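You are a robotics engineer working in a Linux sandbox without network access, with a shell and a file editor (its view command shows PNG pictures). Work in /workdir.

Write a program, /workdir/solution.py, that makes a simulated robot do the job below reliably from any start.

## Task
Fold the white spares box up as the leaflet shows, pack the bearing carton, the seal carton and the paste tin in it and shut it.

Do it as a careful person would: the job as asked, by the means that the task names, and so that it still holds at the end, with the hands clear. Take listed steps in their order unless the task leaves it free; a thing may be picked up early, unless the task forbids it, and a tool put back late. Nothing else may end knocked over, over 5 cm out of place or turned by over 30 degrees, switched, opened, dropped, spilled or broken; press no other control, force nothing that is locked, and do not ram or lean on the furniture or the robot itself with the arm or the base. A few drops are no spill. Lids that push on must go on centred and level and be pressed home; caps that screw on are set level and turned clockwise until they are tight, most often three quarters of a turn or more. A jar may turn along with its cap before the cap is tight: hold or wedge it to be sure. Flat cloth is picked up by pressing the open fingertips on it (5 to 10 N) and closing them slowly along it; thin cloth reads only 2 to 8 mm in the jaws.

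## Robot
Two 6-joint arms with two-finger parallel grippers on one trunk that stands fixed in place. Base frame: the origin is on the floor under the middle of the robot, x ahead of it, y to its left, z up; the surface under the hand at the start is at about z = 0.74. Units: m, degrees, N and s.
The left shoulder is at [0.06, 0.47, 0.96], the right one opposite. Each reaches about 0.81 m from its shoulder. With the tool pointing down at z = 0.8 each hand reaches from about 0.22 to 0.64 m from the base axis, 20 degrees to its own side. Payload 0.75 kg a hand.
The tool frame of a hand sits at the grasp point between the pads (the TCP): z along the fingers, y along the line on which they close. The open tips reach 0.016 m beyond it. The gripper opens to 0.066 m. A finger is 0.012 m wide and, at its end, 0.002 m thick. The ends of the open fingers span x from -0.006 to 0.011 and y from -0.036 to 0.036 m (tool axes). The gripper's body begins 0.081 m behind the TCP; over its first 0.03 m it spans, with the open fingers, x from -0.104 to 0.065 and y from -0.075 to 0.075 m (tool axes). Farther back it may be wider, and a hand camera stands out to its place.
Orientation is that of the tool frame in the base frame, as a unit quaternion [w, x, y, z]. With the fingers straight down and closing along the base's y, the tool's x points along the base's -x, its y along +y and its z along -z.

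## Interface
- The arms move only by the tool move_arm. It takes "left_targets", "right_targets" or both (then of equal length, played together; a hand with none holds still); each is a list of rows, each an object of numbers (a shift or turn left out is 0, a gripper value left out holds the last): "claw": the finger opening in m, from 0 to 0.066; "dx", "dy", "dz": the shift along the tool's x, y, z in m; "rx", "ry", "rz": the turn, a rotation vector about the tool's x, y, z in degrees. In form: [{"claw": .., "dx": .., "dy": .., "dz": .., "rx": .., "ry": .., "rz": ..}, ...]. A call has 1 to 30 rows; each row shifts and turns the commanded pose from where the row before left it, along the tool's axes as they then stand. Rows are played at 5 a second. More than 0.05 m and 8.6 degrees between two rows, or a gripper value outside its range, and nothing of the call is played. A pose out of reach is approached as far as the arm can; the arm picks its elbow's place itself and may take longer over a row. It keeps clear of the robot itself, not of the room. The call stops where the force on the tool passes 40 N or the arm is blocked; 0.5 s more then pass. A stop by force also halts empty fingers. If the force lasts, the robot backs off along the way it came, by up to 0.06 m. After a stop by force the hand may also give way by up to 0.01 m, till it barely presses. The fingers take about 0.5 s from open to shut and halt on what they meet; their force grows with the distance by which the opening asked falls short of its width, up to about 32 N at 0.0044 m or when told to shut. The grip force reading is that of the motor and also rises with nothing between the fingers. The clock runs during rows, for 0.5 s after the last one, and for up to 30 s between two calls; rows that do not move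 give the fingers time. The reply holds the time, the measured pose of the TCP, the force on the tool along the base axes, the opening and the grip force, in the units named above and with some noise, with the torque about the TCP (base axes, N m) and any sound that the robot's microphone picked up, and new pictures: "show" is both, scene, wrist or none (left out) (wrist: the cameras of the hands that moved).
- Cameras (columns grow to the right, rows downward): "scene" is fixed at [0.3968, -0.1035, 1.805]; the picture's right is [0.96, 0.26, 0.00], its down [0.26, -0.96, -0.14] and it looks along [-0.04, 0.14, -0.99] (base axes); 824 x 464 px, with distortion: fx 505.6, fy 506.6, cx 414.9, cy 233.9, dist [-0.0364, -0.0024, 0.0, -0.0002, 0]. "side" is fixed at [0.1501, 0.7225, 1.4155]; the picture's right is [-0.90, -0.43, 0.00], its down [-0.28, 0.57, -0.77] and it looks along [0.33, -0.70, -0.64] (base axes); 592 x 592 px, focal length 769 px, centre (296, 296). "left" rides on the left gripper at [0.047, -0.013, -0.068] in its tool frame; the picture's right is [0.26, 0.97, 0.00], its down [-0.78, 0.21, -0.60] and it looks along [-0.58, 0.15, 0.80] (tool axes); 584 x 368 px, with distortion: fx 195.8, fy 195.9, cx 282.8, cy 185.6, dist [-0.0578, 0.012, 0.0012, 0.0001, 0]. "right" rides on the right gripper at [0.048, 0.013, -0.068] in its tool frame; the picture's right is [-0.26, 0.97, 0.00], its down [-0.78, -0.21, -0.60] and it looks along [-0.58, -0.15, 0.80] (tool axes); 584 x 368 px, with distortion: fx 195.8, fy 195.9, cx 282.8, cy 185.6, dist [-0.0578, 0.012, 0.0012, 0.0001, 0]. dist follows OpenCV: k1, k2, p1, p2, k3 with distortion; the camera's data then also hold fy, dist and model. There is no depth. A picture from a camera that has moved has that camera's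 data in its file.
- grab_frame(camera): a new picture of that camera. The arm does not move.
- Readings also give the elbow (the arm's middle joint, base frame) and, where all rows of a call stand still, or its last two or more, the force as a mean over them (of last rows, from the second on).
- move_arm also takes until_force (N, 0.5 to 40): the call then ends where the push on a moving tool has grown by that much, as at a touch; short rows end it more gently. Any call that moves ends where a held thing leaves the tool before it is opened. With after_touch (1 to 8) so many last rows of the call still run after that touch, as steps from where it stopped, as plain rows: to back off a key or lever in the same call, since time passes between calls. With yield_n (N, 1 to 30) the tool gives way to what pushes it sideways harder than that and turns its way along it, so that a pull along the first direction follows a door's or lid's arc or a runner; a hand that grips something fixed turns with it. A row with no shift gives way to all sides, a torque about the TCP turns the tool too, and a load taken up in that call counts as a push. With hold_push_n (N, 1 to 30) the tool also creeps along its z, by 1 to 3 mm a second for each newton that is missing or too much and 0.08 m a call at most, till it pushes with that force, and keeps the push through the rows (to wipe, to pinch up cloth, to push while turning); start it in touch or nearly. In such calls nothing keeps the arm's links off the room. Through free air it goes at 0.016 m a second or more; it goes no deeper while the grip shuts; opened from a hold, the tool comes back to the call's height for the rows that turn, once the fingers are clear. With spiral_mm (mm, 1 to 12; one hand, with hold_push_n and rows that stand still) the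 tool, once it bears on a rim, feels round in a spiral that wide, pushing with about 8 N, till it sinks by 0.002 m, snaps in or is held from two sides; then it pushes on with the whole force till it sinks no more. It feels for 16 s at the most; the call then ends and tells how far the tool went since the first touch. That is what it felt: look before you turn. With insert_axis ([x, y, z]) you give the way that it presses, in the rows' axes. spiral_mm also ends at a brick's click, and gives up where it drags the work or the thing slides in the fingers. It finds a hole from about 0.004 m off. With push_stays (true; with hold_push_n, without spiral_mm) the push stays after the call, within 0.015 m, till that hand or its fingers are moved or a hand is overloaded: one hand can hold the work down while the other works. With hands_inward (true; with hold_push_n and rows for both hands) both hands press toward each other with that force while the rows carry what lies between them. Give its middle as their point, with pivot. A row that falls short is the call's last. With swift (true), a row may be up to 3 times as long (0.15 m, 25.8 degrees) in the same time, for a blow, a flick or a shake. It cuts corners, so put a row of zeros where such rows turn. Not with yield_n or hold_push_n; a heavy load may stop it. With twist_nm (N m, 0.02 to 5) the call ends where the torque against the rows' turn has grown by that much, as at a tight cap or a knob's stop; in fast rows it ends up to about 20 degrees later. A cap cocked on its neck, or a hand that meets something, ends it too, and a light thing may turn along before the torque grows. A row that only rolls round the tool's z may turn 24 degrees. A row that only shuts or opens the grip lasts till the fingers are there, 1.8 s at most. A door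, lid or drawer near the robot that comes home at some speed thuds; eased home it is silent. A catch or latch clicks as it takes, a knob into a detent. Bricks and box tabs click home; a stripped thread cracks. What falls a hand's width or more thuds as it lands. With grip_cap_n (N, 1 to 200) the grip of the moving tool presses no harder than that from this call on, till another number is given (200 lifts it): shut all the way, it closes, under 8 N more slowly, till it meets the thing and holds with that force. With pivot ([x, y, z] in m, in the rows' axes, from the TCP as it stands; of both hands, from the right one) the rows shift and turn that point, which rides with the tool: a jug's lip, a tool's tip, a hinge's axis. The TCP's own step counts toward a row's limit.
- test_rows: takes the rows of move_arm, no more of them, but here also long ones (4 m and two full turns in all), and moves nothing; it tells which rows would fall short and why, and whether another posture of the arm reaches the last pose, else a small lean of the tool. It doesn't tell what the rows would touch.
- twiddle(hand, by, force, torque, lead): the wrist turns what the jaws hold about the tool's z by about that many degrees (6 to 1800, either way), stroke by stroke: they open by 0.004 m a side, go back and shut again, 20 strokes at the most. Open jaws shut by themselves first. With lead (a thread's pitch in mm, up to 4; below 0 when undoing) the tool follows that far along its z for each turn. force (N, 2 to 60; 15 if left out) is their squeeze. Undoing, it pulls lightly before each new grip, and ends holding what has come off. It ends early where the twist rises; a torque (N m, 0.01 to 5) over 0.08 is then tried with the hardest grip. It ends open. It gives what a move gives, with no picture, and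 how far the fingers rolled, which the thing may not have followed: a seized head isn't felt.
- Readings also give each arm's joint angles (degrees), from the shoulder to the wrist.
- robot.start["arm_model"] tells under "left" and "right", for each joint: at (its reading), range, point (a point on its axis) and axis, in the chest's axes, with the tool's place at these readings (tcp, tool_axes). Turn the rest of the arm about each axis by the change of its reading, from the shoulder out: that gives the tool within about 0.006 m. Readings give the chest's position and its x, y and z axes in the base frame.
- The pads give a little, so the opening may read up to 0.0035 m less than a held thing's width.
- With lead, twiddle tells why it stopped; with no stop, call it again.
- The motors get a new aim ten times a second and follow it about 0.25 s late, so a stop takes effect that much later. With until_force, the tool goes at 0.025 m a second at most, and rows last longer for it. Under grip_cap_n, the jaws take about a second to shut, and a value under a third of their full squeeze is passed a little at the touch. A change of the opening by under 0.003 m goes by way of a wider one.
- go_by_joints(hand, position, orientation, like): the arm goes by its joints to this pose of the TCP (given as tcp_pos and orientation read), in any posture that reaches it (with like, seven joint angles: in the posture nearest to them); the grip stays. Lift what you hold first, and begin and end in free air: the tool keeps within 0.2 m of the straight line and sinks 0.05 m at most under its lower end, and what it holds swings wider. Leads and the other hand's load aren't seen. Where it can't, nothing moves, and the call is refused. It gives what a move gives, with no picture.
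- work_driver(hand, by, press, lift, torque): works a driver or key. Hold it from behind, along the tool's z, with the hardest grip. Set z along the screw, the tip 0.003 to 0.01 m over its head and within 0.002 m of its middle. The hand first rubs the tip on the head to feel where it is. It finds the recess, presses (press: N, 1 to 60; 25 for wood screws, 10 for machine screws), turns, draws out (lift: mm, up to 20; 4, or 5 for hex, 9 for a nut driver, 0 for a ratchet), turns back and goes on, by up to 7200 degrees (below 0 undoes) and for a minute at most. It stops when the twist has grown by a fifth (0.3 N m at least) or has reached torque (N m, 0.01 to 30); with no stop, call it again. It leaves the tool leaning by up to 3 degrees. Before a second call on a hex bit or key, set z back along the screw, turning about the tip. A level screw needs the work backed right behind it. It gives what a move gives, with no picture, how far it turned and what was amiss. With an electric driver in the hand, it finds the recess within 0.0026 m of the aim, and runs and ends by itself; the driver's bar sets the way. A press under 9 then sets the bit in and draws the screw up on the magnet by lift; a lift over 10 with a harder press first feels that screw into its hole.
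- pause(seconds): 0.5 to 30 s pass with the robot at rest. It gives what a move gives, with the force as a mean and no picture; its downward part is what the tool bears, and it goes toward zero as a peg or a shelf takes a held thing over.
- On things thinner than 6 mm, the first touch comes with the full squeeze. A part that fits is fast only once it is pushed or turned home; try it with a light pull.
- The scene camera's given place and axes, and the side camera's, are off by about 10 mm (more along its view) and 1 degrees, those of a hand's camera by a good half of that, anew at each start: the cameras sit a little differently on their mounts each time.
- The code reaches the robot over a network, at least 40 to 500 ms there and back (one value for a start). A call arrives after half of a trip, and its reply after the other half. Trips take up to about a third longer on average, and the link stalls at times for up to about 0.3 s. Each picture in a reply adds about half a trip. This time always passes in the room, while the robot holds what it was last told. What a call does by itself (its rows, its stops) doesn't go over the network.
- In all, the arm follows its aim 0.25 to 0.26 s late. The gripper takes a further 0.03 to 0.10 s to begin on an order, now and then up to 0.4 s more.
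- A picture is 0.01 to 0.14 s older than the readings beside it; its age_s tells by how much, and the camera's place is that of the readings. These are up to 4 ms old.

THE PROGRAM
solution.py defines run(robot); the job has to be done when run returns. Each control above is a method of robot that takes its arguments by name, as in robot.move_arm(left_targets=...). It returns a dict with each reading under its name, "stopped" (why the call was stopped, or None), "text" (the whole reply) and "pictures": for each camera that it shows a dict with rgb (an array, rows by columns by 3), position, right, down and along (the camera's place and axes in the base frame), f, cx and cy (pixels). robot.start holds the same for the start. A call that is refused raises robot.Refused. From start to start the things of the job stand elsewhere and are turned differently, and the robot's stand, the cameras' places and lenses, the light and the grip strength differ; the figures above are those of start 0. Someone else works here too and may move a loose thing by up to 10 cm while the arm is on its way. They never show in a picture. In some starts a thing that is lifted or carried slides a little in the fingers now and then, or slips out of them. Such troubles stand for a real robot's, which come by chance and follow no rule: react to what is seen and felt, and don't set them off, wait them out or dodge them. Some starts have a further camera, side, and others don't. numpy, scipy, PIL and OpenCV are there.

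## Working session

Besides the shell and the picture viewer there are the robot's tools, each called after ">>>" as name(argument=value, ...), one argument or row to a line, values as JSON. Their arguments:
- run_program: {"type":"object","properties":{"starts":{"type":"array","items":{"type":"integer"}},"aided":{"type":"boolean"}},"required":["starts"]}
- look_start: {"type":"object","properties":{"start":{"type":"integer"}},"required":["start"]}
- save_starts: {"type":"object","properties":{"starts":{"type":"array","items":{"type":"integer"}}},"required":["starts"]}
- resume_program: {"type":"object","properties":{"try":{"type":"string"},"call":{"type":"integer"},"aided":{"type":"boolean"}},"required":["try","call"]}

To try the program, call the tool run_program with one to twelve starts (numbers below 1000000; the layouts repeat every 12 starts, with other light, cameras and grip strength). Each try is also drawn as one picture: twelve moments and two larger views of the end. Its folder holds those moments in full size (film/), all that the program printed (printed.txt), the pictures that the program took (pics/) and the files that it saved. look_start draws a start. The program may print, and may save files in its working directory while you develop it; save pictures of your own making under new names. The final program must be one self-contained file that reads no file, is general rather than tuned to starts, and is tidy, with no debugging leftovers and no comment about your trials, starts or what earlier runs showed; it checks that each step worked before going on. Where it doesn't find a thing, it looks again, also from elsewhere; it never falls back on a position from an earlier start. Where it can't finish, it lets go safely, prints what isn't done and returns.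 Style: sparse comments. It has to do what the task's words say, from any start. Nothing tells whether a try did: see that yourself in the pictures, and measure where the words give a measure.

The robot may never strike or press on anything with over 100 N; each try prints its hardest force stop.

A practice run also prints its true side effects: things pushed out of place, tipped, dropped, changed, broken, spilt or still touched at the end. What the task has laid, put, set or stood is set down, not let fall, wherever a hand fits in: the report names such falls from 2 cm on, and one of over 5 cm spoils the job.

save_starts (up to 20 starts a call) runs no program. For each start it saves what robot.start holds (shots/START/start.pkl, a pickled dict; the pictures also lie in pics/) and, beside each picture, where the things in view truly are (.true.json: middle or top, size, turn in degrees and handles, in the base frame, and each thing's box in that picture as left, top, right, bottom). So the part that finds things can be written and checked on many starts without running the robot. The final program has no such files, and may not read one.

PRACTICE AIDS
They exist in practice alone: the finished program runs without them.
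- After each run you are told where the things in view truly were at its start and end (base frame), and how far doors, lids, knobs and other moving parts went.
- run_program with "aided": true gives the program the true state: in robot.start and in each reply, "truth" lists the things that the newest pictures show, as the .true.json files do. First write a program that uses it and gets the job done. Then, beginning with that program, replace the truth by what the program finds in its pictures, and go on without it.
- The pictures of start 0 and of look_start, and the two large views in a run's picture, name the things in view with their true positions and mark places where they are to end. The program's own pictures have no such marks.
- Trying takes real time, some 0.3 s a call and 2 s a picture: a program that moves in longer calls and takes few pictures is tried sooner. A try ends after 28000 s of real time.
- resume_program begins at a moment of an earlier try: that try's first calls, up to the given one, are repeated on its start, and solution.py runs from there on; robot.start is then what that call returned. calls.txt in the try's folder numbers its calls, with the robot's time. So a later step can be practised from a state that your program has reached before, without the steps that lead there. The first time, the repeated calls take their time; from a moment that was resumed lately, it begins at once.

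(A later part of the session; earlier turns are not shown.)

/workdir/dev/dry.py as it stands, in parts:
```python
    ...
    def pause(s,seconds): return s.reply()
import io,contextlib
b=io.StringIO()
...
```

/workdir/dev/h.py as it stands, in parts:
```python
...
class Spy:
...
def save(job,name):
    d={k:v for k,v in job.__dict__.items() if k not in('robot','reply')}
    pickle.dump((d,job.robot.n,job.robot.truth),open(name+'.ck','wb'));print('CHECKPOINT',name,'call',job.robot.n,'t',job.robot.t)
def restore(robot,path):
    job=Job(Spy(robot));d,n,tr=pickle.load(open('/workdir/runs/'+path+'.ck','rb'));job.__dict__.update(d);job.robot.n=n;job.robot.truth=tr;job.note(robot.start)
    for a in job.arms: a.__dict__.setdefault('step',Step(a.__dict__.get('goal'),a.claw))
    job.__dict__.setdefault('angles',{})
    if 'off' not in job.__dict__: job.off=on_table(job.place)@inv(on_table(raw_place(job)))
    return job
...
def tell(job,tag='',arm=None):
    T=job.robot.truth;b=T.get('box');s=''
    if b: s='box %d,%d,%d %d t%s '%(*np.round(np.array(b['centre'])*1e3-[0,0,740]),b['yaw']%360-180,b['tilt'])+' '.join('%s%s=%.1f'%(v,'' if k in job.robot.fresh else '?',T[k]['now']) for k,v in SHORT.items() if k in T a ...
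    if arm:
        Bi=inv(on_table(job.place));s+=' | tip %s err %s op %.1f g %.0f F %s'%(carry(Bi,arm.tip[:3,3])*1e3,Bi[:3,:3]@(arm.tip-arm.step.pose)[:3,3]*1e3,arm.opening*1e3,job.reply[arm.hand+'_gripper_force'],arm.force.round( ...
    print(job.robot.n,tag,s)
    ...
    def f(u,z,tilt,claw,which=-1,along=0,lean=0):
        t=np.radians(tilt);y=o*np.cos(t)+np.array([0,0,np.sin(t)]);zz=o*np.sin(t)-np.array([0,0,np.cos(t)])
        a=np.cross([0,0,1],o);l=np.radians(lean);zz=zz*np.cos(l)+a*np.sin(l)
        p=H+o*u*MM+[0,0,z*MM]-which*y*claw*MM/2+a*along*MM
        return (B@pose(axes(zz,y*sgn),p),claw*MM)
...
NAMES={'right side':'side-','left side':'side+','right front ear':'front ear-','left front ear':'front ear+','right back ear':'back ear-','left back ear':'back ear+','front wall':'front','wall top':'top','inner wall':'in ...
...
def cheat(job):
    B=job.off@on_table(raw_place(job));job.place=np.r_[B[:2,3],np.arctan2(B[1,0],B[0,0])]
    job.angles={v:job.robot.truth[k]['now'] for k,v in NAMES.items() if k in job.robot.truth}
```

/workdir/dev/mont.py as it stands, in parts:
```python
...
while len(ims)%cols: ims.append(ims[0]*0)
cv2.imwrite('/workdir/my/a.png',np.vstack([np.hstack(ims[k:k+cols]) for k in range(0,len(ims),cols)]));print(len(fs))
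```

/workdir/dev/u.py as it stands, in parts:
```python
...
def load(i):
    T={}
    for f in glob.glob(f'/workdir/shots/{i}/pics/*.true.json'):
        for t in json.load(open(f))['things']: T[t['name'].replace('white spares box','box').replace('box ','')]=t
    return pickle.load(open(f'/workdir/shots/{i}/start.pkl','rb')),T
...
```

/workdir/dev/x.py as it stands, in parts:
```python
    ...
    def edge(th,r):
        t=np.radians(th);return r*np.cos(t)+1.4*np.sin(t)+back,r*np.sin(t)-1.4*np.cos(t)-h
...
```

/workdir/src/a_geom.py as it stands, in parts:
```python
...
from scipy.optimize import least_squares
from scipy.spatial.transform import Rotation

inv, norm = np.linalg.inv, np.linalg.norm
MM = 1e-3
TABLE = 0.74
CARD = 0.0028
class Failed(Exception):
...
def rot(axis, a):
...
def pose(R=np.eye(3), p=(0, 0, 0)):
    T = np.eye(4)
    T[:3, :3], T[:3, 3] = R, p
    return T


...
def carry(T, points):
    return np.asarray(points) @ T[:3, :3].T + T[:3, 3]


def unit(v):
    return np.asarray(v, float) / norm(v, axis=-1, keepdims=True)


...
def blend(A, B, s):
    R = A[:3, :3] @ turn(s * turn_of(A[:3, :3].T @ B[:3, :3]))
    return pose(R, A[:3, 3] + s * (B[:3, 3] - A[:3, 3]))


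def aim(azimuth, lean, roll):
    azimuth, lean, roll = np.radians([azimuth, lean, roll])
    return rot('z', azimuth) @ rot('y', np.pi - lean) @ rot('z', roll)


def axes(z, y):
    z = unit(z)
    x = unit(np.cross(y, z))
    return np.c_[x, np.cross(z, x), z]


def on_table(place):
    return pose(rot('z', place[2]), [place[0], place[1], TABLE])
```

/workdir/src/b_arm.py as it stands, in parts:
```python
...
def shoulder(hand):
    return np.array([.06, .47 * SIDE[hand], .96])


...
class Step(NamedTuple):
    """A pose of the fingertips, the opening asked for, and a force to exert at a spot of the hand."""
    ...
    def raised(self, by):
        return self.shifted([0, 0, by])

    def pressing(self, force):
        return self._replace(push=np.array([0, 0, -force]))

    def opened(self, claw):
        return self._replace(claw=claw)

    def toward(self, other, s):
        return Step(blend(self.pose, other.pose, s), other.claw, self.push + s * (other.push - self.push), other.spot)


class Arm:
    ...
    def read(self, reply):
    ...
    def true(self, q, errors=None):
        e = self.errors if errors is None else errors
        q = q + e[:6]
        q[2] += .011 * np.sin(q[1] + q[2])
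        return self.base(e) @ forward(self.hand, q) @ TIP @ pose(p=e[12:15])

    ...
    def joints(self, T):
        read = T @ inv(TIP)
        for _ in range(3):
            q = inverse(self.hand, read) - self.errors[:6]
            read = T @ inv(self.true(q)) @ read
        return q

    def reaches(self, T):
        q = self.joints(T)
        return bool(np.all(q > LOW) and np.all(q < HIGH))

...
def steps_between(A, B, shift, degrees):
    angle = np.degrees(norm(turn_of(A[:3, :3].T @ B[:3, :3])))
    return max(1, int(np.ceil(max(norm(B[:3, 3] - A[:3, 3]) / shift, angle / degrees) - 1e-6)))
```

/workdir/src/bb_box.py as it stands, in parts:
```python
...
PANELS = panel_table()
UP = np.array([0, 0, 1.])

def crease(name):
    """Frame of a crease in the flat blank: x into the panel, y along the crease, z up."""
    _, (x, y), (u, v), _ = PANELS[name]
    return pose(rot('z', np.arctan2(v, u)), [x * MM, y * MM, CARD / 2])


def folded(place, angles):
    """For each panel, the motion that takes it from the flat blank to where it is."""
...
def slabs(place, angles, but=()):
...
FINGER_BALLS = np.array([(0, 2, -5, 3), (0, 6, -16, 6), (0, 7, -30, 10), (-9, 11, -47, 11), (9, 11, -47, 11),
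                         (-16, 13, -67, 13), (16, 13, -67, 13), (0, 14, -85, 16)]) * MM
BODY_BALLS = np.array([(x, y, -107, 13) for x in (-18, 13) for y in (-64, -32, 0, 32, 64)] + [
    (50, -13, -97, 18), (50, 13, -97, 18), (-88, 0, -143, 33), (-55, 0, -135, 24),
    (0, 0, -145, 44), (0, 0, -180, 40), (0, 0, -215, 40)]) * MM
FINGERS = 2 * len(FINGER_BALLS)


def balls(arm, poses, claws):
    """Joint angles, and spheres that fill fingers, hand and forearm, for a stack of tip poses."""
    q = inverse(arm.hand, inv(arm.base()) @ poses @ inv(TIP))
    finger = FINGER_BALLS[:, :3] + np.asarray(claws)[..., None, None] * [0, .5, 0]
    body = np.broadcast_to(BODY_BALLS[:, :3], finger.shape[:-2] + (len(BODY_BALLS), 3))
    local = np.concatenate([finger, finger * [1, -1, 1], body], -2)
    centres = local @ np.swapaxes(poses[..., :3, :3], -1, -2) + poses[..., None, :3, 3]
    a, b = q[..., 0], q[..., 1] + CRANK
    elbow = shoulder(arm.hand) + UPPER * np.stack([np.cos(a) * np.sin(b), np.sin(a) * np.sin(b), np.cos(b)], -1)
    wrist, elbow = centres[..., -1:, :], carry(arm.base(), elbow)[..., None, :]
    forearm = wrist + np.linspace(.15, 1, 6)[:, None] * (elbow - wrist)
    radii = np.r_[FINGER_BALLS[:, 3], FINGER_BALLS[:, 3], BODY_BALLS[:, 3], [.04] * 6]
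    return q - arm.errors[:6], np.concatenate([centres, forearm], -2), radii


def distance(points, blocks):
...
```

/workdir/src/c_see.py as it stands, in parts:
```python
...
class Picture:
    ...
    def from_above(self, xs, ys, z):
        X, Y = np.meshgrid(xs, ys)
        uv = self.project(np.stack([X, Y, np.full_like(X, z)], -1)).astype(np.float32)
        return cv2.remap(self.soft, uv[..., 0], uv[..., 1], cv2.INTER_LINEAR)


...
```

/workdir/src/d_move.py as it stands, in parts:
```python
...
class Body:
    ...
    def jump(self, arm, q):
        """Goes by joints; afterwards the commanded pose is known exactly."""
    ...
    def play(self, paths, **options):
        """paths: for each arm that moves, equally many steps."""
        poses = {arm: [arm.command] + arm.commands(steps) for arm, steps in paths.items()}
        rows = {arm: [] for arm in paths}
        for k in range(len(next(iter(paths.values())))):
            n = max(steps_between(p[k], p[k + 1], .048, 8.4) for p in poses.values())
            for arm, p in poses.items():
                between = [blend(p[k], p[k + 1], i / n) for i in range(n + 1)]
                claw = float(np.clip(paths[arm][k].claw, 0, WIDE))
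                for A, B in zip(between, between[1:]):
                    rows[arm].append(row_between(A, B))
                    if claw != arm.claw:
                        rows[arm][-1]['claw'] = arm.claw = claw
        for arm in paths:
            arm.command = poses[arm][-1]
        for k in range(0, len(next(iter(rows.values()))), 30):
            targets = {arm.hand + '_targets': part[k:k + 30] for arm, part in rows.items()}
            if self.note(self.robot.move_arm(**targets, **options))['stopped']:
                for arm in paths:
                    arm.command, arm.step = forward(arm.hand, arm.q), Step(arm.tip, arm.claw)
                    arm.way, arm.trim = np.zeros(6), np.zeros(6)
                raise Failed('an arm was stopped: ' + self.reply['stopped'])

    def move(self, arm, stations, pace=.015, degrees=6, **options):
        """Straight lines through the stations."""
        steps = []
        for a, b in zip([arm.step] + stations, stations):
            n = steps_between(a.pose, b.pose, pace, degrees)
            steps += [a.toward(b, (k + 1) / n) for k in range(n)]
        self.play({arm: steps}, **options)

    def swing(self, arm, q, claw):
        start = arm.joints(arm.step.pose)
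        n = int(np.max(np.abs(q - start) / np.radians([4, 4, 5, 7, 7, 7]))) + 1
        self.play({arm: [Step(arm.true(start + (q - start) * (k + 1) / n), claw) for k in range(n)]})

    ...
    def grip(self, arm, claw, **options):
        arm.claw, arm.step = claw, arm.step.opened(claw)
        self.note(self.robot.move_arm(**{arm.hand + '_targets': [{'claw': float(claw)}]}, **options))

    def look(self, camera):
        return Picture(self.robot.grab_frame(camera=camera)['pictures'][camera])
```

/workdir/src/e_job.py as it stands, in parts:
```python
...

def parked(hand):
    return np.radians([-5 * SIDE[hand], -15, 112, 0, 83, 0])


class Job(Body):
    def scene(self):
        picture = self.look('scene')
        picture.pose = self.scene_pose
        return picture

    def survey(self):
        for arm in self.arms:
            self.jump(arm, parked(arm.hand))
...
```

```bash
cd /workdir
git init -q 2>/dev/null; printf 'runs\nshots\nmy\npics\nstart0\n__pycache__\n' > .gitignore; git add -A >/dev/null 2>&1; git commit -qm wip 2>&1 | head -1
mv src/e_job.py src/j_job.py; sed -i 's/^class Job(Body)/class Job(Folder)/' src/j_job.py
python3 - <<'EOF'
s=open('/workdir/src/j_job.py').read()
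a=s.index('def parked');b=s.index('class Job')
open('/workdir/src/j_job.py','w').write(s[:a]+s[b:])
EOF
cat > src/e_plan.py <<'EOF'
# ---------------------------------------------------------------- choosing ways

class Plan(NamedTuple):
    cost: float
    steps: list
    detail: tuple = ()
    arm: Arm = None
    balls: np.ndarray = None


def parked(hand):
    return np.radians([-5 * SIDE[hand], -15, 112, 0, 83, 0])


def corner(R, claw, finger, point):
    """The step that brings the lowest corner of a fingertip (-1, 1, or 0 for the lower one) to a point."""
    corners = np.array([(x, m * claw / 2, 0) for x in (-.005, .005) for m in ((finger,) if finger else (1, -1))]) @ R.T
    weights = np.exp((corners[:, 2].min() - corners[:, 2]) / .0005)
    low = np.r_[weights @ corners[:, :2] / weights.sum(), corners[:, 2].min()]
    return Step(pose(R, point - low), claw, spot=low @ R)


def apart(a, b):
    """Gap between two stacks of an arm's spheres."""
    a, b = a.reshape(-1, len(RADII), 3), b.reshape(-1, len(RADII), 3)
    gaps = cdist(a.reshape(-1, 3), b.reshape(-1, 3)) - np.tile(RADII, len(b))
    return (gaps.min(1) - np.tile(RADII, len(a))).min()


class Planner(Body):
    def other(self, arm):
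        return self.left if arm is self.right else self.right

    def card(self, but=(), **angles):
        return slabs(self.place, {**self.angles, **angles}, but)

    def room(self):
        middle = np.mean([arm.errors[9:12] for arm in self.arms], 0)
        return [(pose(p=middle + [-.1, 0, .735]), np.array([.3, .7, .1]))] + self.furniture

    def rank(self, arm, plans, card, card_for_fingers=()):
        """Those of the plans that the arm can follow without hitting anything, the best first."""
        q, centres = balls(arm, np.array([[s.pose for s in p.steps] for p in plans]),
                           np.array([[s.claw for s in p.steps] for p in plans]))
        slack = np.degrees(np.minimum(q - LOW, HIGH - q).min((1, 2)))
        bend = np.degrees(q[..., 4].min(1))
        leap = np.degrees(np.abs(np.diff(q, axis=1)).max((1, 2), initial=0))
        index = np.flatnonzero((slack > 0) & (bend > 14) & (leap < 70))
        centres = centres[index]
        hand, fingers = centres[..., FINGERS:, :], centres[..., :FINGERS, :]
        gap = np.min([(distance(centres, self.room()) - RADII).min((1, 2)) - .008,
                      (hand[..., 2] - RADII[FINGERS:]).min((1, 2)) - TABLE - .004,
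                      (distance(hand, card) - RADII[FINGERS:]).min((1, 2)),
                      (distance(fingers, card_for_fingers) - RADII[:FINGERS]).min((1, 2))], 0)
        cost = (np.array([plans[i].cost for i in index]) + 2 * np.maximum(0, 10 - slack[index])
                + np.maximum(0, 30 - bend[index]) + 1500 * np.maximum(0, .012 - gap))
        return [plans[index[k]]._replace(cost=cost[k], arm=arm, balls=centres[k]) for k in np.argsort(cost) if gap[k] > 0]

    def holds(self, arm, spots):
        """Ways to press shut fingers on one of the spots (x, y, cost) of the box frame."""
        plans = []
        for x, y, cost in spots:
            point = carry(on_table(self.place), [x * MM, y * MM, CARD])
            out = point - shoulder(arm.hand)
            azimuth = np.degrees(np.arctan2(out[1], out[0]))
            for lean, skew, roll in product((8, 22, 35, 46), range(-90, 91, 30), range(-135, 136, 45)):
                step = corner(aim(azimuth + skew, lean, roll), 0., 0, point)
                plans.append(Plan(cost + .3 * lean + .02 * abs(roll), [step], (x, y, lean, skew, roll)))
        return plans

    def choose(self, what, plans, card, spots=(), swept=()):
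        """The best plan for either arm; with spots, also a hold for the other hand that is out of its way."""
        found = []
        for arm in self.arms:
            ranked = self.rank(arm, plans, card)
            if not spots:
                found += [(plan.cost, plan, None) for plan in ranked[:1]]
            elif ranked:
                walls = [s for s in self.card() + list(swept) if s[0][2, 3] > TABLE + CARD]
                holds = self.rank(self.other(arm), self.holds(self.other(arm), spots), walls, walls)[:400]
                for plan in ranked[:6]:
                    for hold in holds:
                        if found and plan.cost + hold.cost > min(f[0] for f in found):
                            break
                        gap = apart(plan.balls, hold.balls)
                        if gap > .015:
                            found.append((plan.cost + hold.cost + 1000 * max(0, .035 - gap), plan, hold))
        if not found:
            raise Failed(f'no arm can get at the {what}')
        return min(found, key=lambda f: f[0])[1:]

    def travel(self, arm, step):
        """Up, across by the joints and down to the step, as low as leaves room."""
        blocks, other = self.room() + self.card(), self.other(arm)
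        standing = balls(other, other.tip, other.opening)[1]
        best = None
        for height in TABLE + np.array([.085, .12, .16, .2, .25]):
            a, b = (s.raised(max(0, height - s.pose[2, 3])) for s in (arm.step.pressing(0), step))
            if best and not (arm.reaches(a.pose) and arm.reaches(b.pose)):
                break
            way = np.array([arm.true(q) for q in np.linspace(arm.joints(a.pose), arm.joints(b.pose), 25)])
            centres = balls(arm, way, np.full(len(way), WIDE))[1]
            gap = min((distance(centres, blocks) - RADII).min(), apart(centres, standing),
                      (centres[..., 2] - RADII).min() - TABLE - .025)
            if best is None or gap > best[0] + .002:
                best = gap, a, b
            if gap > .025:
                break
        _, a, b = best
        if a.pose[2, 3] > arm.step.pose[2, 3] + .003:
            self.move(arm, [a])
        self.swing(arm, arm.joints(b.pose), step.claw)
        if b.pose[2, 3] > step.pose[2, 3]:
            self.move(arm, [step], pace=.012)

    def park(self, arm):
        self.travel(arm, Step(arm.true(parked(arm.hand)), WIDE))
        self.jump(arm, parked(arm.hand))

    def press(self, hold, force):
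        step = hold.steps[0]
        self.travel(hold.arm, step.raised(.012))
        self.move(hold.arm, [step.raised(-.001), step.raised(-.001).pressing(force)], pace=.005)

    def release(self, arm):
        step = arm.step.pressing(0)
        self.move(arm, [step, step.raised(.004), step.raised(.03)])


EOF
cat > src/f_fold.py <<'EOF'
# ---------------------------------------------------------------- folding

FLAP = {'side': 50.5, 'wing': 41.9, 'tuck': 42.5, 'inner': 51.5}
ALONG = {'side+': (-60, -30, 0, 30, 60), 'side-': (-60, -30, 0, 30, 60), 'wing-': (-10, 15, 40),
         'wing+': (10, -15, -40), 'tuck': (-45, 0, 45), 'inner': (-12, 0, 12)}
HALF = CARD / MM / 2
LEANS = range(-40, 41, 10)


def heading(degrees):
    return np.array([np.cos(np.radians(degrees)), np.sin(np.radians(degrees))])


def outside(radius, angle):
    """A point on a flap's outer face, in the cross section of its crease."""
    return radius * heading(angle) + HALF * heading(angle - 90)


def moment(angle, rest):
    return .0058 * np.clip(angle - rest, 0, 9 + .4 * angle)


class Section(NamedTuple):
    """A cross section of a crease, and how a hand stands in it. Lengths in mm, outward and up from the crease."""
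    hinge: np.ndarray
    along: float
    lean: float
    roll: float

    @property
    def cost(self):
        return .3 * abs(self.lean) + .015 * self.lean ** 2 + .05 * abs(self.along)

    def step(self, point, tilt, opening=0, finger=0, push=(0, 0)):
        """The inner (-1) or outer (1) fingertip at the point, the hand tilted in over the parent panel."""
        R = self.hinge[:3, :3]
        hand = rot('y', -np.radians(tilt)) @ rot('x', np.radians(self.lean)) @ axes(-UP, [self.roll, 0, 0])
        at = carry(self.hinge, np.array([point[0], self.along, point[1]]) * MM)
        return corner(R @ hand, opening * MM, finger * self.roll, at)._replace(push=R @ [push[0], 0, push[1]])


def span(length, foot, tilt, angle):
    """The opening at which the outer finger meets a flap while the inner one stands `foot` inside the crease."""
    inner = np.array([-foot, HALF + 2 * heading(tilt)[1]])
    if angle - tilt > 85:
        return (HALF - inner @ heading(angle - 90)) / heading(angle - tilt)[1]
    return (outside(length, angle) - inner) @ heading(tilt - 5)


def pinch_path(length, rest, top):
    """Where the inner finger stands, and the tilts, openings and angles of a flap that is pinched and tilted up."""
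    first = -2.9 if rest < 35 else 5
    foot = min(8 if rest < 1 else 40, 62 - span(length, 0, first, rest))
    tilts = np.linspace(first, top, 5)
    across = length * heading(rest - first)[1] + foot * (heading(tilts)[1] - heading(first)[1])
    angles = tilts + np.degrees(np.arcsin(np.minimum(across / length, .93)))
    last = top + 84 if angles[-1] - top > 40 else angles[-1]
    return foot, [(t, span(length, foot, t, a), a) for t, a in zip(np.r_[tilts, top], np.r_[angles, last])]


def crush_steps(section, length, rest, goal, tilt):
    def at(angle, back=(0, 0)):
        point = outside(length, angle) - 9 * heading(max(angle, 112 + tilt)) + 2 * heading(tilt) + back
        way = heading(70)
        force = np.clip(moment(angle, rest) / (length * MM) / max(heading(angle - 70)[1], .3), 0, 11)
        return section.step(point, tilt, push=-force * way)

    start = min(rest, 85)
    return [at(start, (12, 14)), at(start, (10, 0))] + [at(a) for a in np.linspace(start, goal, 10)]


class Folder(Planner):
    def hinge(self, name):
        H = on_table(self.place) @ crease(name)
        return H @ pose(p=[-.00325, 0, 0]) if name == 'inner' else H

    def rest(self, name):
        return self.angles.get(name, 0) + (self.angles.get('top', 0) if name == 'inner' else 0)

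    def sections(self, name, alongs=None):
        return [Section(self.hinge(name), *way) for way in product(alongs or ALONG[name], LEANS, (1, -1))]

    def pinch(self, name):
        """One finger holds the blank down beside the crease, the other takes the flap up by its edge."""
        length, rest, plans = FLAP[name.strip('+-')], self.rest(name), []
        flat = rest < 1
        for top in (47, 40, 33, 26) if not flat else (36, 30) if name == 'inner' else (19,):
            foot, path = pinch_path(length, rest, top)
            plans += [Plan(s.cost - top, [s.step((-foot, HALF), t, o, -1) for t, o, _ in path], (s, foot, path))
                      for s in self.sections(name)]
        plan, _ = self.choose(name, plans, self.card(family(name)))
        arm, (section, foot, path) = plan.arm, plan.detail
        self.trace(name, arm, section[1:], foot, path[-1])

        def at(tilt, opening, up=-1, force=17):
            return section.step((-foot, HALF + up), tilt, opening, -1, (0, -force))

        first, width, _ = path[0]
        wide = min(66, width + 4)
        self.travel(arm, at(first, wide, 12 + length * heading(rest)[1], 0))
        self.peek(arm)
        self.move(arm, [at(first, wide, force=0), at(first, wide)], pace=.005)
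        squeeze = 8 if flat else 5
        self.move(arm, [at(first, width).opened((width - squeeze) * MM)] * 5, grip_cap_n=12 if flat else 5)
        self.trace(name, arm)
        for k in range(4):
            (t0, o0, _), (t1, o1, _) = path[k:k + 2]
            n = int(max((t1 - t0) / (1 if flat else 2), (o0 - o1) / 2)) + 1
            self.move(arm, [at(t, o).opened((o - squeeze) * MM) for t, o in np.linspace((t0, o0), (t1, o1), n + 1)[1:]])
            self.trace(name, arm)
        top, last, _ = path[-1]
        if last < path[-2][1] - 3:
            self.move(arm, [at(top, o).opened((o - 2.5) * MM) for o in np.arange(last, arm.opening / MM, 3.05)[::-1]],
                      grip_cap_n=12)
            self.trace(name, arm)
        self.move(arm, [at(top, o, 0, 10) for o in np.arange(66, arm.opening / MM + 3, -6)[::-1]]
                  + [at(top, 66, 3, 0), at(min(top, 15), 66, 8, 0)], grip_cap_n=200)
        self.move(arm, [at(5, 66, 65, 0)])
        self.park(arm)

    def crush(self, name, goal):
        """Lays a standing flap over with the backs of the shut fingers, so far that it springs back to upright."""
        length, rest = FLAP[name.strip('+-')], self.rest(name)
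        plans = [Plan(s.cost - tilt, crush_steps(s, length, rest, goal, tilt), (s, tilt))
                 for s in self.sections(name) for tilt in (38, 30, 22)]
        plan, _ = self.choose(name, plans, self.card(family(name)))
        arm, steps = plan.arm, plan.steps
        self.trace(name, arm, plan.detail[0][1:], plan.detail[1])
        self.travel(arm, steps[0])
        self.peek(arm)
        for k in range(1, 12, 2):
            self.move(arm, steps[k:k + 2], pace=.005)
            self.trace(name, arm)
        for force in (15, 19, 23, 27):
            if arm.tip[2, 3] < arm.step.pose[2, 3] + .001 or norm(arm.force) > 32:
                break
            self.move(arm, [arm.step._replace(push=force * unit(arm.step.push))])
            self.trace(name, arm)
        self.move(arm, [s.pressing(0) for s in steps[:1:-1]] + [steps[0]], pace=.01)
        self.park(arm)

    def ear_steps(self, name, R, goal=152):
        side, steps = PANELS[name][0], []
        rest = self.rest(name)
        for angle in np.linspace(rest - 30, goal, 13):
            give = moment(angle, rest) * 43 * min(0, heading(angle)[0])
            ear = folded(self.place, {side: self.rest(side) + give, name: angle})[name] @ crease(name)
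            point = ear[:3, 3] + .034 * ear[:3, 0] - .006 * ear[:3, 2]
            steps.append(corner(R, 0., 0, np.r_[point[:2], TABLE + .028]))
        return [steps[0].raised(.04)] + steps

    def fold_ear(self, name):
        """Sweeps an ear round with shut fingers while the other hand holds the blank."""
        plans = [Plan(lean + .02 * lean ** 2, self.ear_steps(name, aim(azimuth, lean, azimuth + roll)), (azimuth, lean, roll))
                 for azimuth, lean in [(0, 0)] + list(product((-60, -20, 20, 60), (10, 20, 30))) for roll in (-60, 0, 60)]
        end = -np.sign(PANELS[name][1][1])
        spots = [(x, end * y, .1 * y) for x in (-40, 40) for y in (40, 110)]
        plan, hold = self.choose(name, plans, self.card(), spots)
        self.trace(name, plan.arm, plan.detail, hold.detail)
        self.press(hold, 14)
        self.travel(plan.arm, plan.steps[0])
        self.peek(plan.arm)
        for k in (1, 6, 11):
            self.move(plan.arm, plan.steps[k:k + 5], pace=.007)
            self.trace(name, plan.arm)
        self.move(plan.arm, plan.steps[-2:-7:-1] + [plan.steps[-6].raised(.045)], pace=.012)
        self.park(plan.arm)
        self.release(hold.arm)
        self.park(hold.arm)

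    def roll_front(self):
        """Raises the front wall from below, rolls the inner wall over the ears and nips it till its tabs click."""
        def steps(s):
            under = [s.step((122, 30), -48)] + [s.step(r * heading(a) + [HALF, 0], -48, push=f * heading(a + 90)) for r, a, f in (
                (118, 1.5, 0), (96, 2, 0), (88, 15, 1), (75, 32, 2), (58, 48, 3), (42, 62, 4), (38, 75, 6), (38, 88, 7))]
            over = [s.step(point, tilt, opening, -1, push) for point, tilt, opening, push in (
                ((1.5, 52), -48, 20, (-5, 0)), ((-8, 66), -50, 32, (-5, 0)), ((-24, 69), -50, 41, (-5, -2)),
                ((-35, 58), -28, 42, (-4, -4)), ((-39, 40), -5, 41, (-3, -6)), ((-31, 26), 0, 33, (-2, -5)),
                ((-21, 20), 0, 23, (-2, -3)), ((-8, 18), 0, 9.3, (-2, -2)))]
            return under + over

        plans = [Plan(s.cost, steps(s), s) for s in self.sections('front', (-15, 0, 15))]
        swept = self.card(front=90, top=45, inner=45)
        spots = [(x, y, -.3 * y) for x in (-55, -25, 25, 55) for y in (-40, -20, 0)]
        plan, hold = self.choose('front wall', plans, self.card(family('front')), spots, swept)
        arm = plan.arm
        self.trace('front', arm, plan.detail[1:], hold.detail)
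        self.press(hold, 17)
        self.travel(arm, plan.steps[0])
        self.peek(arm)
        for k in range(1, 17, 2):
            self.glide(arm, plan.steps[k:k + 2])
            self.trace('front', arm, full=True)
        self.grip(arm, 0)
        self.trace('front', arm, full=True)
        self.move(arm, [arm.step.pressing(0).opened(.03)] * 3 + [arm.step.pressing(0).opened(.03).raised(.06)])
        self.park(arm)
        self.release(hold.arm)
        self.park(hold.arm)

    def slide(self, place):
        """Drags the blank to a place under the fingertips of both hands."""
        motions = [blend(on_table(self.place), on_table(place), s) @ inv(on_table(self.place)) for s in np.linspace(0, 1, 21)]
        holds = []
        for arm, ys in ((self.left, (50, 110)), (self.right, (-160, -220))):
            plans = [p._replace(steps=[p.steps[0]._replace(pose=M @ p.steps[0].pose) for M in motions[::10]])
                     for p in self.holds(arm, [(x, y, .1 * abs(x)) for x in (-60, 0, 60) for y in ys])]
            holds.append(self.rank(arm, plans, self.card())[0])
        for hold in holds:
            self.press(hold, 6)
        self.play({h.arm: [h.arm.step._replace(pose=M @ h.arm.step.pose) for M in motions] for h in holds})
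        for arm in self.arms:
            self.trace('front', arm)
            self.release(arm)
            self.park(arm)


EOF
python3 - <<'EOF'
import re
def sub(f,a,b):
    s=open(f).read();assert a in s,(f,a);open(f,'w').write(s.replace(a,b))
sub('src/a_geom.py','from scipy.spatial.transform','from scipy.spatial.distance import cdist\nfrom scipy.spatial.transform')
sub('src/bb_box.py',"""    radii = np.r_[FINGER_BALLS[:, 3], FINGER_BALLS[:, 3], BODY_BALLS[:, 3], [.04] * 6]
""","")
sub('src/bb_box.py',", -2), radii",", -2)")
sub('src/bb_box.py',"FINGERS = 2 * len(FINGER_BALLS)\n","FINGERS = 2 * len(FINGER_BALLS)\nRADII = np.r_[FINGER_BALLS[:, 3], FINGER_BALLS[:, 3], BODY_BALLS[:, 3], [.04] * 6]\n")
sub('src/bb_box.py',"def crease(name):","""def family(name):
    return [name] + [n for child, (parent, *_) in PANELS.items() if parent == name for n in family(child)]


def crease(name):""")
sub('src/d_move.py',"if claw != arm.claw:","if abs(claw - arm.claw) > .003:")
sub('src/d_move.py',"    def swing(","""    def glide(self, arm, stations, pace=.004, **options):
        \"\"\"As move, but the fingers open or shut evenly on the way.\"\"\"
        steps = []
        for a, b in zip([arm.step] + stations, stations):
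            n = max(steps_between(a.pose, b.pose, pace, 3), int(abs(b.claw - a.claw) / .0031))
            steps += [a.toward(b, s).opened(a.claw + s * (b.claw - a.claw)) for s in np.arange(1, n + 1) / n]
        self.play({arm: steps}, **options)

    def swing(""")
EOF
cat >> dev/h.py <<'EOF'
def _trace(j,name,arm,*more,full=False):
    T=j.robot.truth;A={v:T[k]['now'] for k,v in NAMES.items() if k in T}
    if more: print('\n%d'%j.robot.n,name,arm.hand,*[np.round(np.array(m,float)).astype(int) for m in more],end=': ');return
    e=on_table(j.place)[:3,:3].T@(arm.tip-arm.step.pose)[:3,3]*1e3
    if full: j.look('side');print();tell(j,'',arm);return
    print('%.0f o%.0f e%d,%d,%d F%.0f |'%(A.get(name,0)+(A.get('top',0) if name=='inner' else 0),arm.opening*1e3,*e.round(),norm(arm.force)),end=' ')
def _locate(j):
    p=j.place.copy();j.look('scene');cheat(j);print('-> shift',(j.place-p)*[1e3,1e3,57],end=' ');tell(j)
Job.trace=_trace;Job.peek=lambda j,arm:j.look(arm.hand);Job.locate=_locate
Job.furniture=[(pose(p=[.74,-.15,.85]),np.array([.1,.25,.15]))]
EOF
cat > solution.py <<'EOF'
import sys; sys.path.insert(0,'/workdir/dev')
from h import *
def run(robot):
    j=restore(robot,'005_start4/cal')
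    for h in j.arms: j.jump(h,parked(h.hand))
    j.locate();j.slide(j.place+[-.03,.01,np.radians(-12)]);j.locate()
    for name in ('side+','side-'):
        for k in range(4):
            j.pinch(name);j.locate()
            if j.rest(name)>58: break
        save(j,name)
        j.crush(name,161);j.locate()
    save(j,'sides')
    for name in ('front ear+','front ear-','back ear+','back ear-'):
        j.fold_ear(name);j.locate()
    save(j,'ears')
    for k in range(3):
        j.pinch('inner');j.locate()
        if j.rest('inner')>18: break
    save(j,'lip')
    j.roll_front();j.locate()
    save(j,'front')
EOF
python3 - <<'EOF'
s=open('/workdir/dev/dry.py').read()
s=s.replace("import io,contextlib","""def fake(fn,f):
    old=getattr(Job,fn)
    def g(j,*a): old(j,*a);f(j,*a)
    setattr(Job,fn,g)
Job.locate=lambda j:print(j.angles)
fake('pinch',lambda j,n:j.angles.update({n:{0:5,5:30,30:70}.get(j.angles.get(n,0),70)}))
fake('crush',lambda j,n,g:j.angles.update({n:88,**{e:-40 for e in family(n)[1:]}}))
fake('fold_ear',lambda j,n:j.angles.update({n:82}))
fake('roll_front',lambda j:j.angles.update(front=90,top=90,inner=90))
fake('slide',lambda j,p:setattr(j,'place',p))
import io,contextlib""")
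s=s.replace("print(j.angles)","None")
open('/workdir/dev/dry.py','w').write(s)
EOF
time N=40 python3 dev/dry.py | cut -d: -f1; rm -f *.ck
```

```text
bash: line 83: git: command not found
0 o0 e-5,11,-25 F0 | 0 o0 e-8,-4,-13 F0 | 
79 side+ right [-60  10  -1] 8 [19 57 25]
93 side+ right [-60   0  -1] 12 [47 54 66]
107 side+ right [-60   0  -1] 21 [ 47  16 131]

122 side+ right [ 0  0 -1] 38Traceback (most recent call last):
  File "/workdir/dev/dry.py", line 41, in <module>
    with contextlib.redirect_stdout(b): runpy.run_path('/workdir/solution.py')['run'](Fake(int(sys.argv[1]) if len(sys.argv)>1 else 4))
                                        ~~~~~~~~~~~~~~~~~~~~~~~~~~~~~~~~~~~~~~~~~~~~~^^^^^^^^^^^^^^^^^^^^^^^^^^^^^^^^^^^^^^^^^^^^^^^^^^
  File "/workdir/solution.py", line 9, in run
    j.pinch(name);j.locate()
    ~~~~~~~^^^^^^
  File "/workdir/dev/dry.py", line 30, in g
    def g(j,*a): old(j,*a);f(j,*a)
                 ~~~^^^^^^
  File "/workdir/src/f_fold.py", line 91, in pinch
    plan, _ = self.choose(name, plans, self.card(family(name)))
              ~~~~~~~~~~~^^^^^^^^^^^^^^^^^^^^^^^^^^^^^^^^^^^^^^
  File "/workdir/src/e_plan.py", line 89, in choose
    raise Failed(f'no arm can get at the {what}')
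h.Failed: no arm can get at the side-

real	0m3.073s
user	0m2.951s
sys	0m0.140s
```

```bash
cd /workdir && cat dev/u.py && cat > dev/top.py <<'EOF'
from h import *
from u import load
ims=[]
for i in range(12):
    s,_=load(i);p=Picture(s['pictures']['scene']);c=.003
    xs,ys=np.arange(0,1.05,c),np.arange(-.8,.6,c)
    v=p.from_above(xs,ys,TABLE).astype(np.uint8).transpose(1,0,2)[::-1,::-1,::-1].copy()
    def px(x,y): return int((ys[-1]-y)/c),int((xs[-1]-x)/c)
    for x in np.arange(.2,1,.1): cv2.line(v,px(x,.6),px(x,-.8),(0,0,0) if round(x*10)!=5 else (255,0,0),1)
    cv2.line(v,px(0,0),px(1,0),(0,0,0),1)
    o=p.pose[:3,3]
    def down(q): q=np.array(q);return (o+(q-o)*(TABLE-o[2])/(q[2]-o[2]))[:2]
    cv2.line(v,px(*down([.2,.6,.833])),px(*down([.2,-.6,.833])),(0,0,255),1)
    cv2.putText(v,str(i),(3,20),0,.7,(0,0,255),2);ims.append(v)
cv2.imwrite('/workdir/my/a.png',np.vstack([np.hstack(ims[k:k+4]) for k in(0,4,8)]))
EOF
cd dev && python3 top.py
```

```text
import json,pickle,glob,numpy as np,cv2
def load(i):
    T={}
    for f in glob.glob(f'/workdir/shots/{i}/pics/*.true.json'):
        for t in json.load(open(f))['things']: T[t['name'].replace('white spares box','box').replace('box ','')]=t
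    return pickle.load(open(f'/workdir/shots/{i}/start.pkl','rb')),T
def proj(p,P):
    R=np.array([p['right'],p['down'],p['along']]); c=(P-p['position'])@R.T
    x=c[...,0]/c[...,2];y=c[...,1]/c[...,2]
    k1,k2,p1,p2,k3=p.get('dist',[0]*5);r=x*x+y*y;g=1+r*(k1+r*(k2+r*k3))
    return np.stack([p['f']*(x*g+2*p1*x*y+p2*(r+2*x*x))+p['cx'],p.get('fy',p['f'])*(y*g+p1*(r+2*y*y)+2*p2*x*y)+p['cy']],-1)
```

View /workdir/my/a.png

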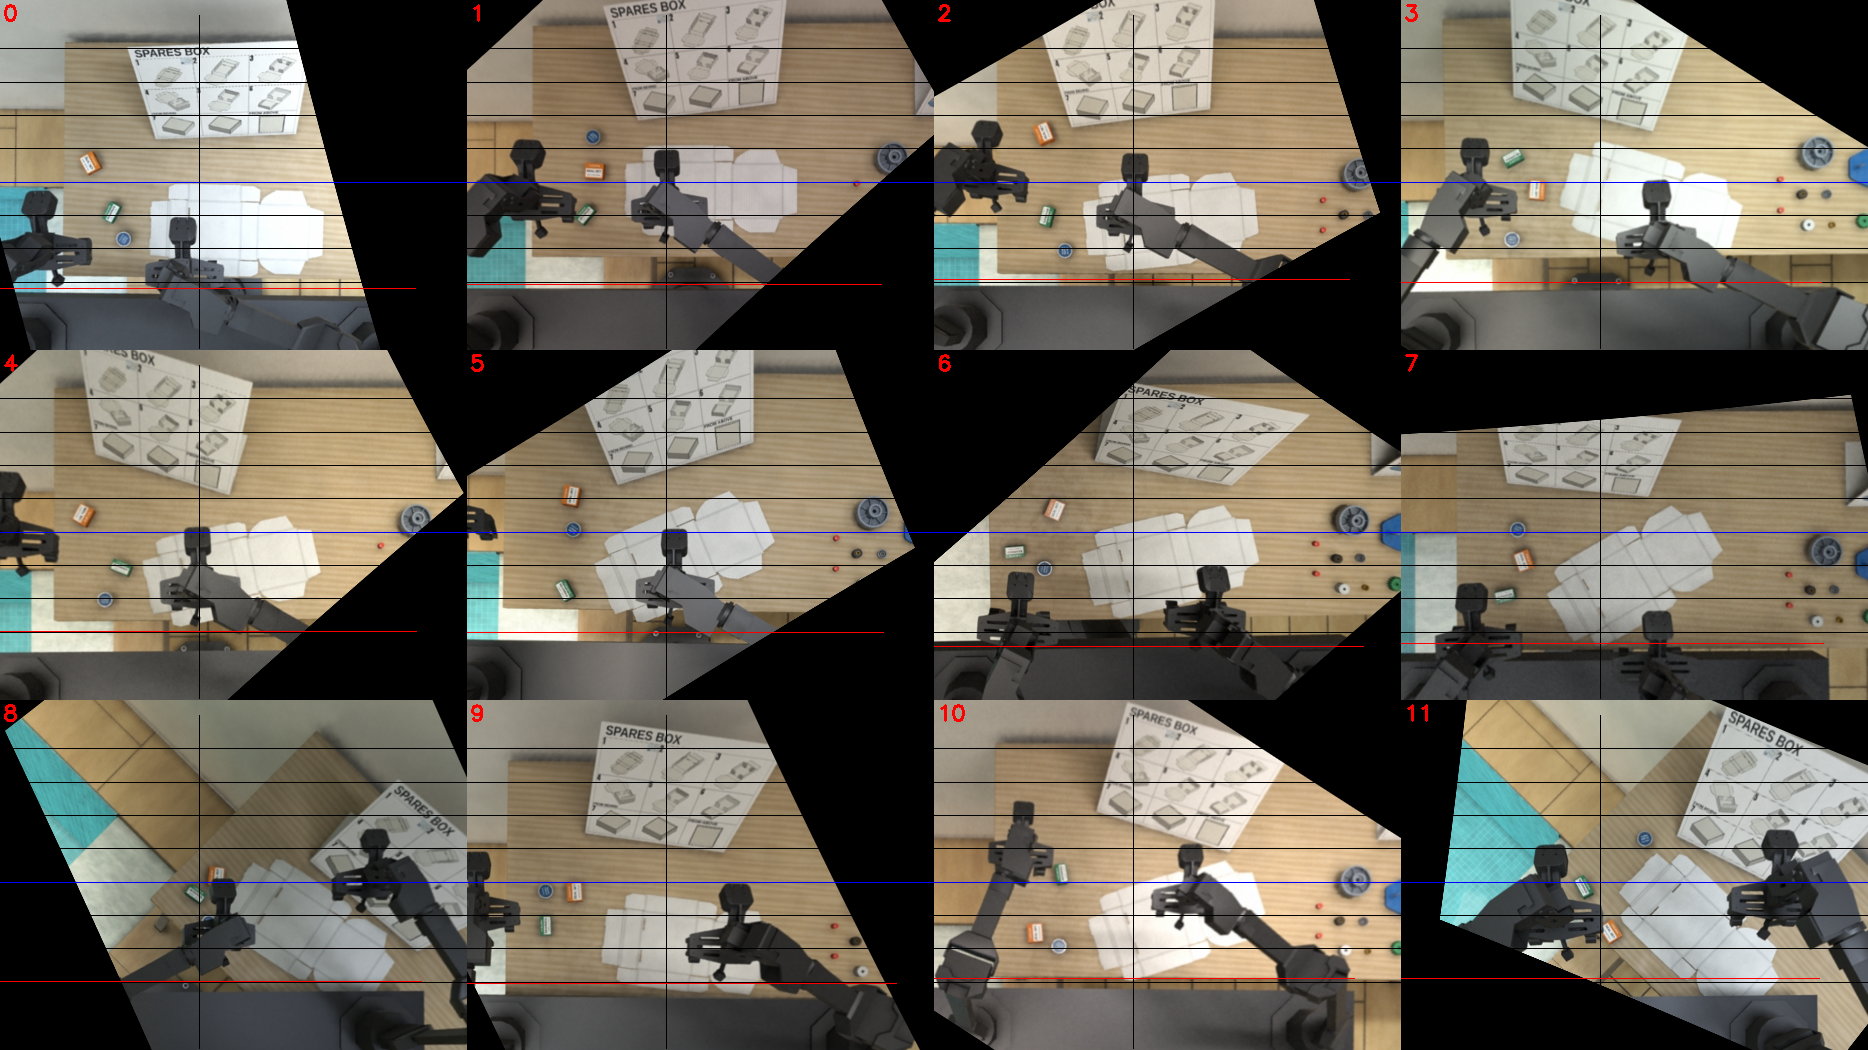

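```bash
cd /workdir && sed -i 's/middle + \[-.1, 0, .735\]/middle + [-.12, 0, .735]/' src/e_plan.py && cat > dev/feas.py <<'EOF'
from h import *
import sys
class Done(Exception): pass
class J(Job):
    def __init__(s): s.left,s.right=s.arms=Arm('left'),Arm('right');s.furniture=[]
    def choose(s,*a,**k):
        p,h=Job.choose(s,*a,**k);raise Done(p.arm.hand[0])
S={'side+':88,'side-':88};E={e+' ear'+s:82 for e in('front','back') for s in'+-'};E0={k:-40 for k in E};F=dict(front=90,top=90,inner=90)
def flap(n,A): return [('pinch',(n,),{**A,n:r}) for r in(0,5,30)]+[('crush',(n,163),{**A,n:70})]
OPS=[flap('side-',{}),flap('side+',{'side-':88})]+[[('fold_ear',(k,),{**S,**E0}) for k in E]]+[flap('inner',{**S,**E})[:2]+[('roll_front',(),{**S,**E})]]+[flap(n,{**S,**E,**F,**A}) for n,A in(('wing-',{}),('wing+',{'wing-':90}),('tuck',{'wing-':90,'wing+':90}))]
def test(p):
    j=J();j.place=np.array([p[0],p[1],np.radians(p[2])]);out=''
    for g in OPS:
        for f,a,A in g:
            j.angles=A
            try: getattr(j,f)(*a)
            except Done as e: out+=str(e)
            except Failed: out+='.'
        out+=' '
    return '%.2f %.2f %3d '%p+out
if __name__=='__main__':
    from multiprocessing import Pool
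    for r in Pool(2).map(test,list(eval(sys.argv[1]))): print(r)
EOF
cd dev; export OMP_NUM_THREADS=1; time python3 feas.py "product((.36,.39,.42,.45),(-.03,-.09,-.15),(-15,0))"
```

```text
0.36 -0.03 -15 lllr rrrr llrr ll. ...r rrrr rrrr 
0.36 -0.03   0 ...r rrrr llrr lll ..rr rrrr rrrr 
0.36 -0.09 -15 lrrr rrrr llrr lll ...r rrrr rrrr 
0.36 -0.09   0 ...r rrrr llrr ll. ..rr rrrr rrrr 
0.36 -0.15 -15 rrrr rrrr .lrr rr. ...r rrrr rrrr 
0.36 -0.15   0 ...r rrrr llrr rr. ..rr rrrr rrrr 
0.39 -0.03 -15 rrrr rrrr llrr ll. ...r rrrr rrrr 
0.39 -0.03   0 rrrr rrrr llrr lll rrrr rrrr rrrr 
0.39 -0.09 -15 rrrr rrrr llrr lll ...r rrrr rrrr 
0.39 -0.09   0 rrrr rrrr llrr ll. rrrr rrrr rrrr 
0.39 -0.15 -15 rrrr rrrr .lrr rr. ...r rrrr rrrr 
0.39 -0.15   0 rrrr rrrr llrr rr. rrrr rrrr rrrr 
0.42 -0.03 -15 rrrr rrrr llrr ll. rrrr rrrr rrrr 
0.42 -0.03   0 rrrr rrrr llrr ll. rrrr rrrr rrrr 
0.42 -0.09 -15 rrrr rrrr .lrr lll rrrr rrrr rrrr 
0.42 -0.09   0 rrrr rrrr llrr ll. rrrr rrrr rrrr 
0.42 -0.15 -15 rrrr rrrr .lrr rr. rrrr rrrr rrrr 
0.42 -0.15   0 rrrr rrrr .lrr rr. rrrr rrrr rrrr 
0.45 -0.03 -15 rrrr rrrr llrr lll rrrr rrrr rrrr 
0.45 -0.03   0 rrrr rrrr llrr lll rrrr rrrr rrrr 
0.45 -0.09 -15 rrrr rrrr .lrr lll rrrr rrrr rrrr 
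0.45 -0.09   0 rrrr rrrr .lrr ll. rrrr rrrr rrrr 
0.45 -0.15 -15 rrrr rrrr .lrr ... rrrr rrrr rrrr 
0.45 -0.15   0 rrrr rrrr .lrr rr. rrrr rrrr rrrr 
real	1m25.690s
user	2m44.385s
sys	0m1.516s
```

```bash
cd /workdir && sed -i 's/j.place+\[-.03,.01,/j.place+[0,.01,/' solution.py && python3 -c "
import sys;sys.path.insert(0,'dev')
from h import *
d,n,t=pickle.load(open('runs/005_start4/cal.ck','rb'));print(d['place']*1e3,[a.errors[6:12]*1e3 for a in d['arms']])" && N=40 python3 dev/dry.py | cut -d: -f1; rm -f *.ck
```

```text
[375.1 -28.  211.5] [array([ -4.4,  -1.2,  -0.8, -42.7,   6.1,  -1.8]), array([  3.5,   3.8,   4.5, -31.9,   8.2,  -1.8])]
0 o0 e-5,11,-25 F0 | 0 o0 e-9,-3,-15 F0 | 
79 side+ right [-60  10   1] 8 [19 57 25]
93 side+ right [-60  10  -1] 12 [47 54 66]
107 side+ right [-60  10  -1] 21 [ 47  16 131]

122 side+ right [ 0  0 -1] 38
135 side- right [ 0  0 -1] 8 [19 57 25]
149 side- right [ 60 -10  -1] 12 [47 54 66]
163 side- right [ 60 -10  -1] 21 [ 40  18 124]

178 side- right [60  0 -1] 30

191 front ear+ left [-60  20   0] [-40 -40   8   0 -45]
208 front ear- left [0 0 0] [ 40 -40  22  30  90]
225 back ear+ right [0 0 0] [-40  40   8   0 135]
244 back ear- right [0 0 0] [ 40 110  22 -60   0]

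261 inner left [ 12 -10  -1] 8 [36 56 45]
277 inner left [ 12 -10   1] 11 [33 58 49]
Traceback (most recent call last):
  File "/workdir/dev/dry.py", line 41, in <module>
    with contextlib.redirect_stdout(b): runpy.run_path('/workdir/solution.py')['run'](Fake(int(sys.argv[1]) if len(sys.argv)>1 else 4))
                                        ~~~~~~~~~~~~~~~~~~~~~~~~~~~~~~~~~~~~~~~~~~~~~^^^^^^^^^^^^^^^^^^^^^^^^^^^^^^^^^^^^^^^^^^^^^^^^^^
  File "/workdir/solution.py", line 21, in run
    j.roll_front();j.locate()
    ~~~~~~~~~~~~^^
  File "/workdir/dev/dry.py", line 30, in g
    def g(j,*a): old(j,*a);f(j,*a)
                 ~~~^^^^^^
  File "/workdir/src/f_fold.py", line 185, in roll_front
    plan, hold = self.choose('front wall', plans, self.card(family('front')), spots, swept)
                 ~~~~~~~~~~~^^^^^^^^^^^^^^^^^^^^^^^^^^^^^^^^^^^^^^^^^^^^^^^^^^^^^^^^^^^^^^^
  File "/workdir/src/e_plan.py", line 89, in choose
    raise Failed(f'no arm can get at the {what}')
h.Failed: no arm can get at the front wall
```

```bash
cd /workdir && cat > dev/ed.py <<'EOF'
import glob
def sub(f,a,b,n=1):
    f=glob.glob('/workdir/src/'+f+'*')[0] if '/' not in f else '/workdir/'+f
    s=open(f).read();assert s.count(a)>=1,(f,a);assert n==0 or s.count(a)==n,(f,a,s.count(a));open(f,'w').write(s.replace(a,b))
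def cut(f,a,b,new):
    f=glob.glob('/workdir/src/'+f+'*')[0] if '/' not in f else '/workdir/'+f
    s=open(f).read();i=s.index(a);k=s.index(b,i+1) if b else len(s);open(f,'w').write(s[:i]+new+s[k:])
EOF
PYTHONPATH=dev python3 - <<'EOF'
from ed import *
sub('e_',"spots=(), swept=()):","spots=(), swept=(), held_for=None):")
sub('e_',"apart(plan.balls, hold.balls)","apart(plan.balls[:held_for], hold.balls)")
sub('f_',"spots, swept)","spots, swept, 13)")
sub('f_',"""            self.glide(arm, plan.steps[k:k + 2])
""","""            if k == 13:
                self.release(hold.arm)
                self.park(hold.arm)
            self.glide(arm, plan.steps[k:k + 2])
""")
sub('f_',"""        self.park(arm)
        self.release(hold.arm)
        self.park(hold.arm)

    def slide""","""        self.park(arm)

    def slide""")
EOF
N=9 python3 dev/dry.py | cut -d: -f1 | cut -c1-100;N=60 python3 dev/dry.py | grep " front [lr]"; rm -f *.ck
```

```text
309  box 407,-38,1 12 t0  | tip [-19.7  62.6  45.8] err [-4.7 -2.5 -3.7] op 41.0 g 0 F [0 0 0]

315  box 407,-38,1 12 t0  | tip [-18.5  66.4  21.3] err [-3.5 -0.6 -6.1] op 33.0 g 0 F [0 0 0]

317  box 407,-38,1 12 t0  | tip [-16.7  75.5  18. ] err [-1.7 -2.7 -1.4] op 9.3 g 0 F [0 0 0]

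319  box 407,-38,1 12 t0  | tip [-16.7  75.5  18. ] err [-1.7 -2.7 -1.4] op 0.0 g 0 F [0 0 0]
CHECKPOINT front call 323 t 368.39999999998764

291 front left [15  0  1] [  25    0   22   60 -135]: 
```

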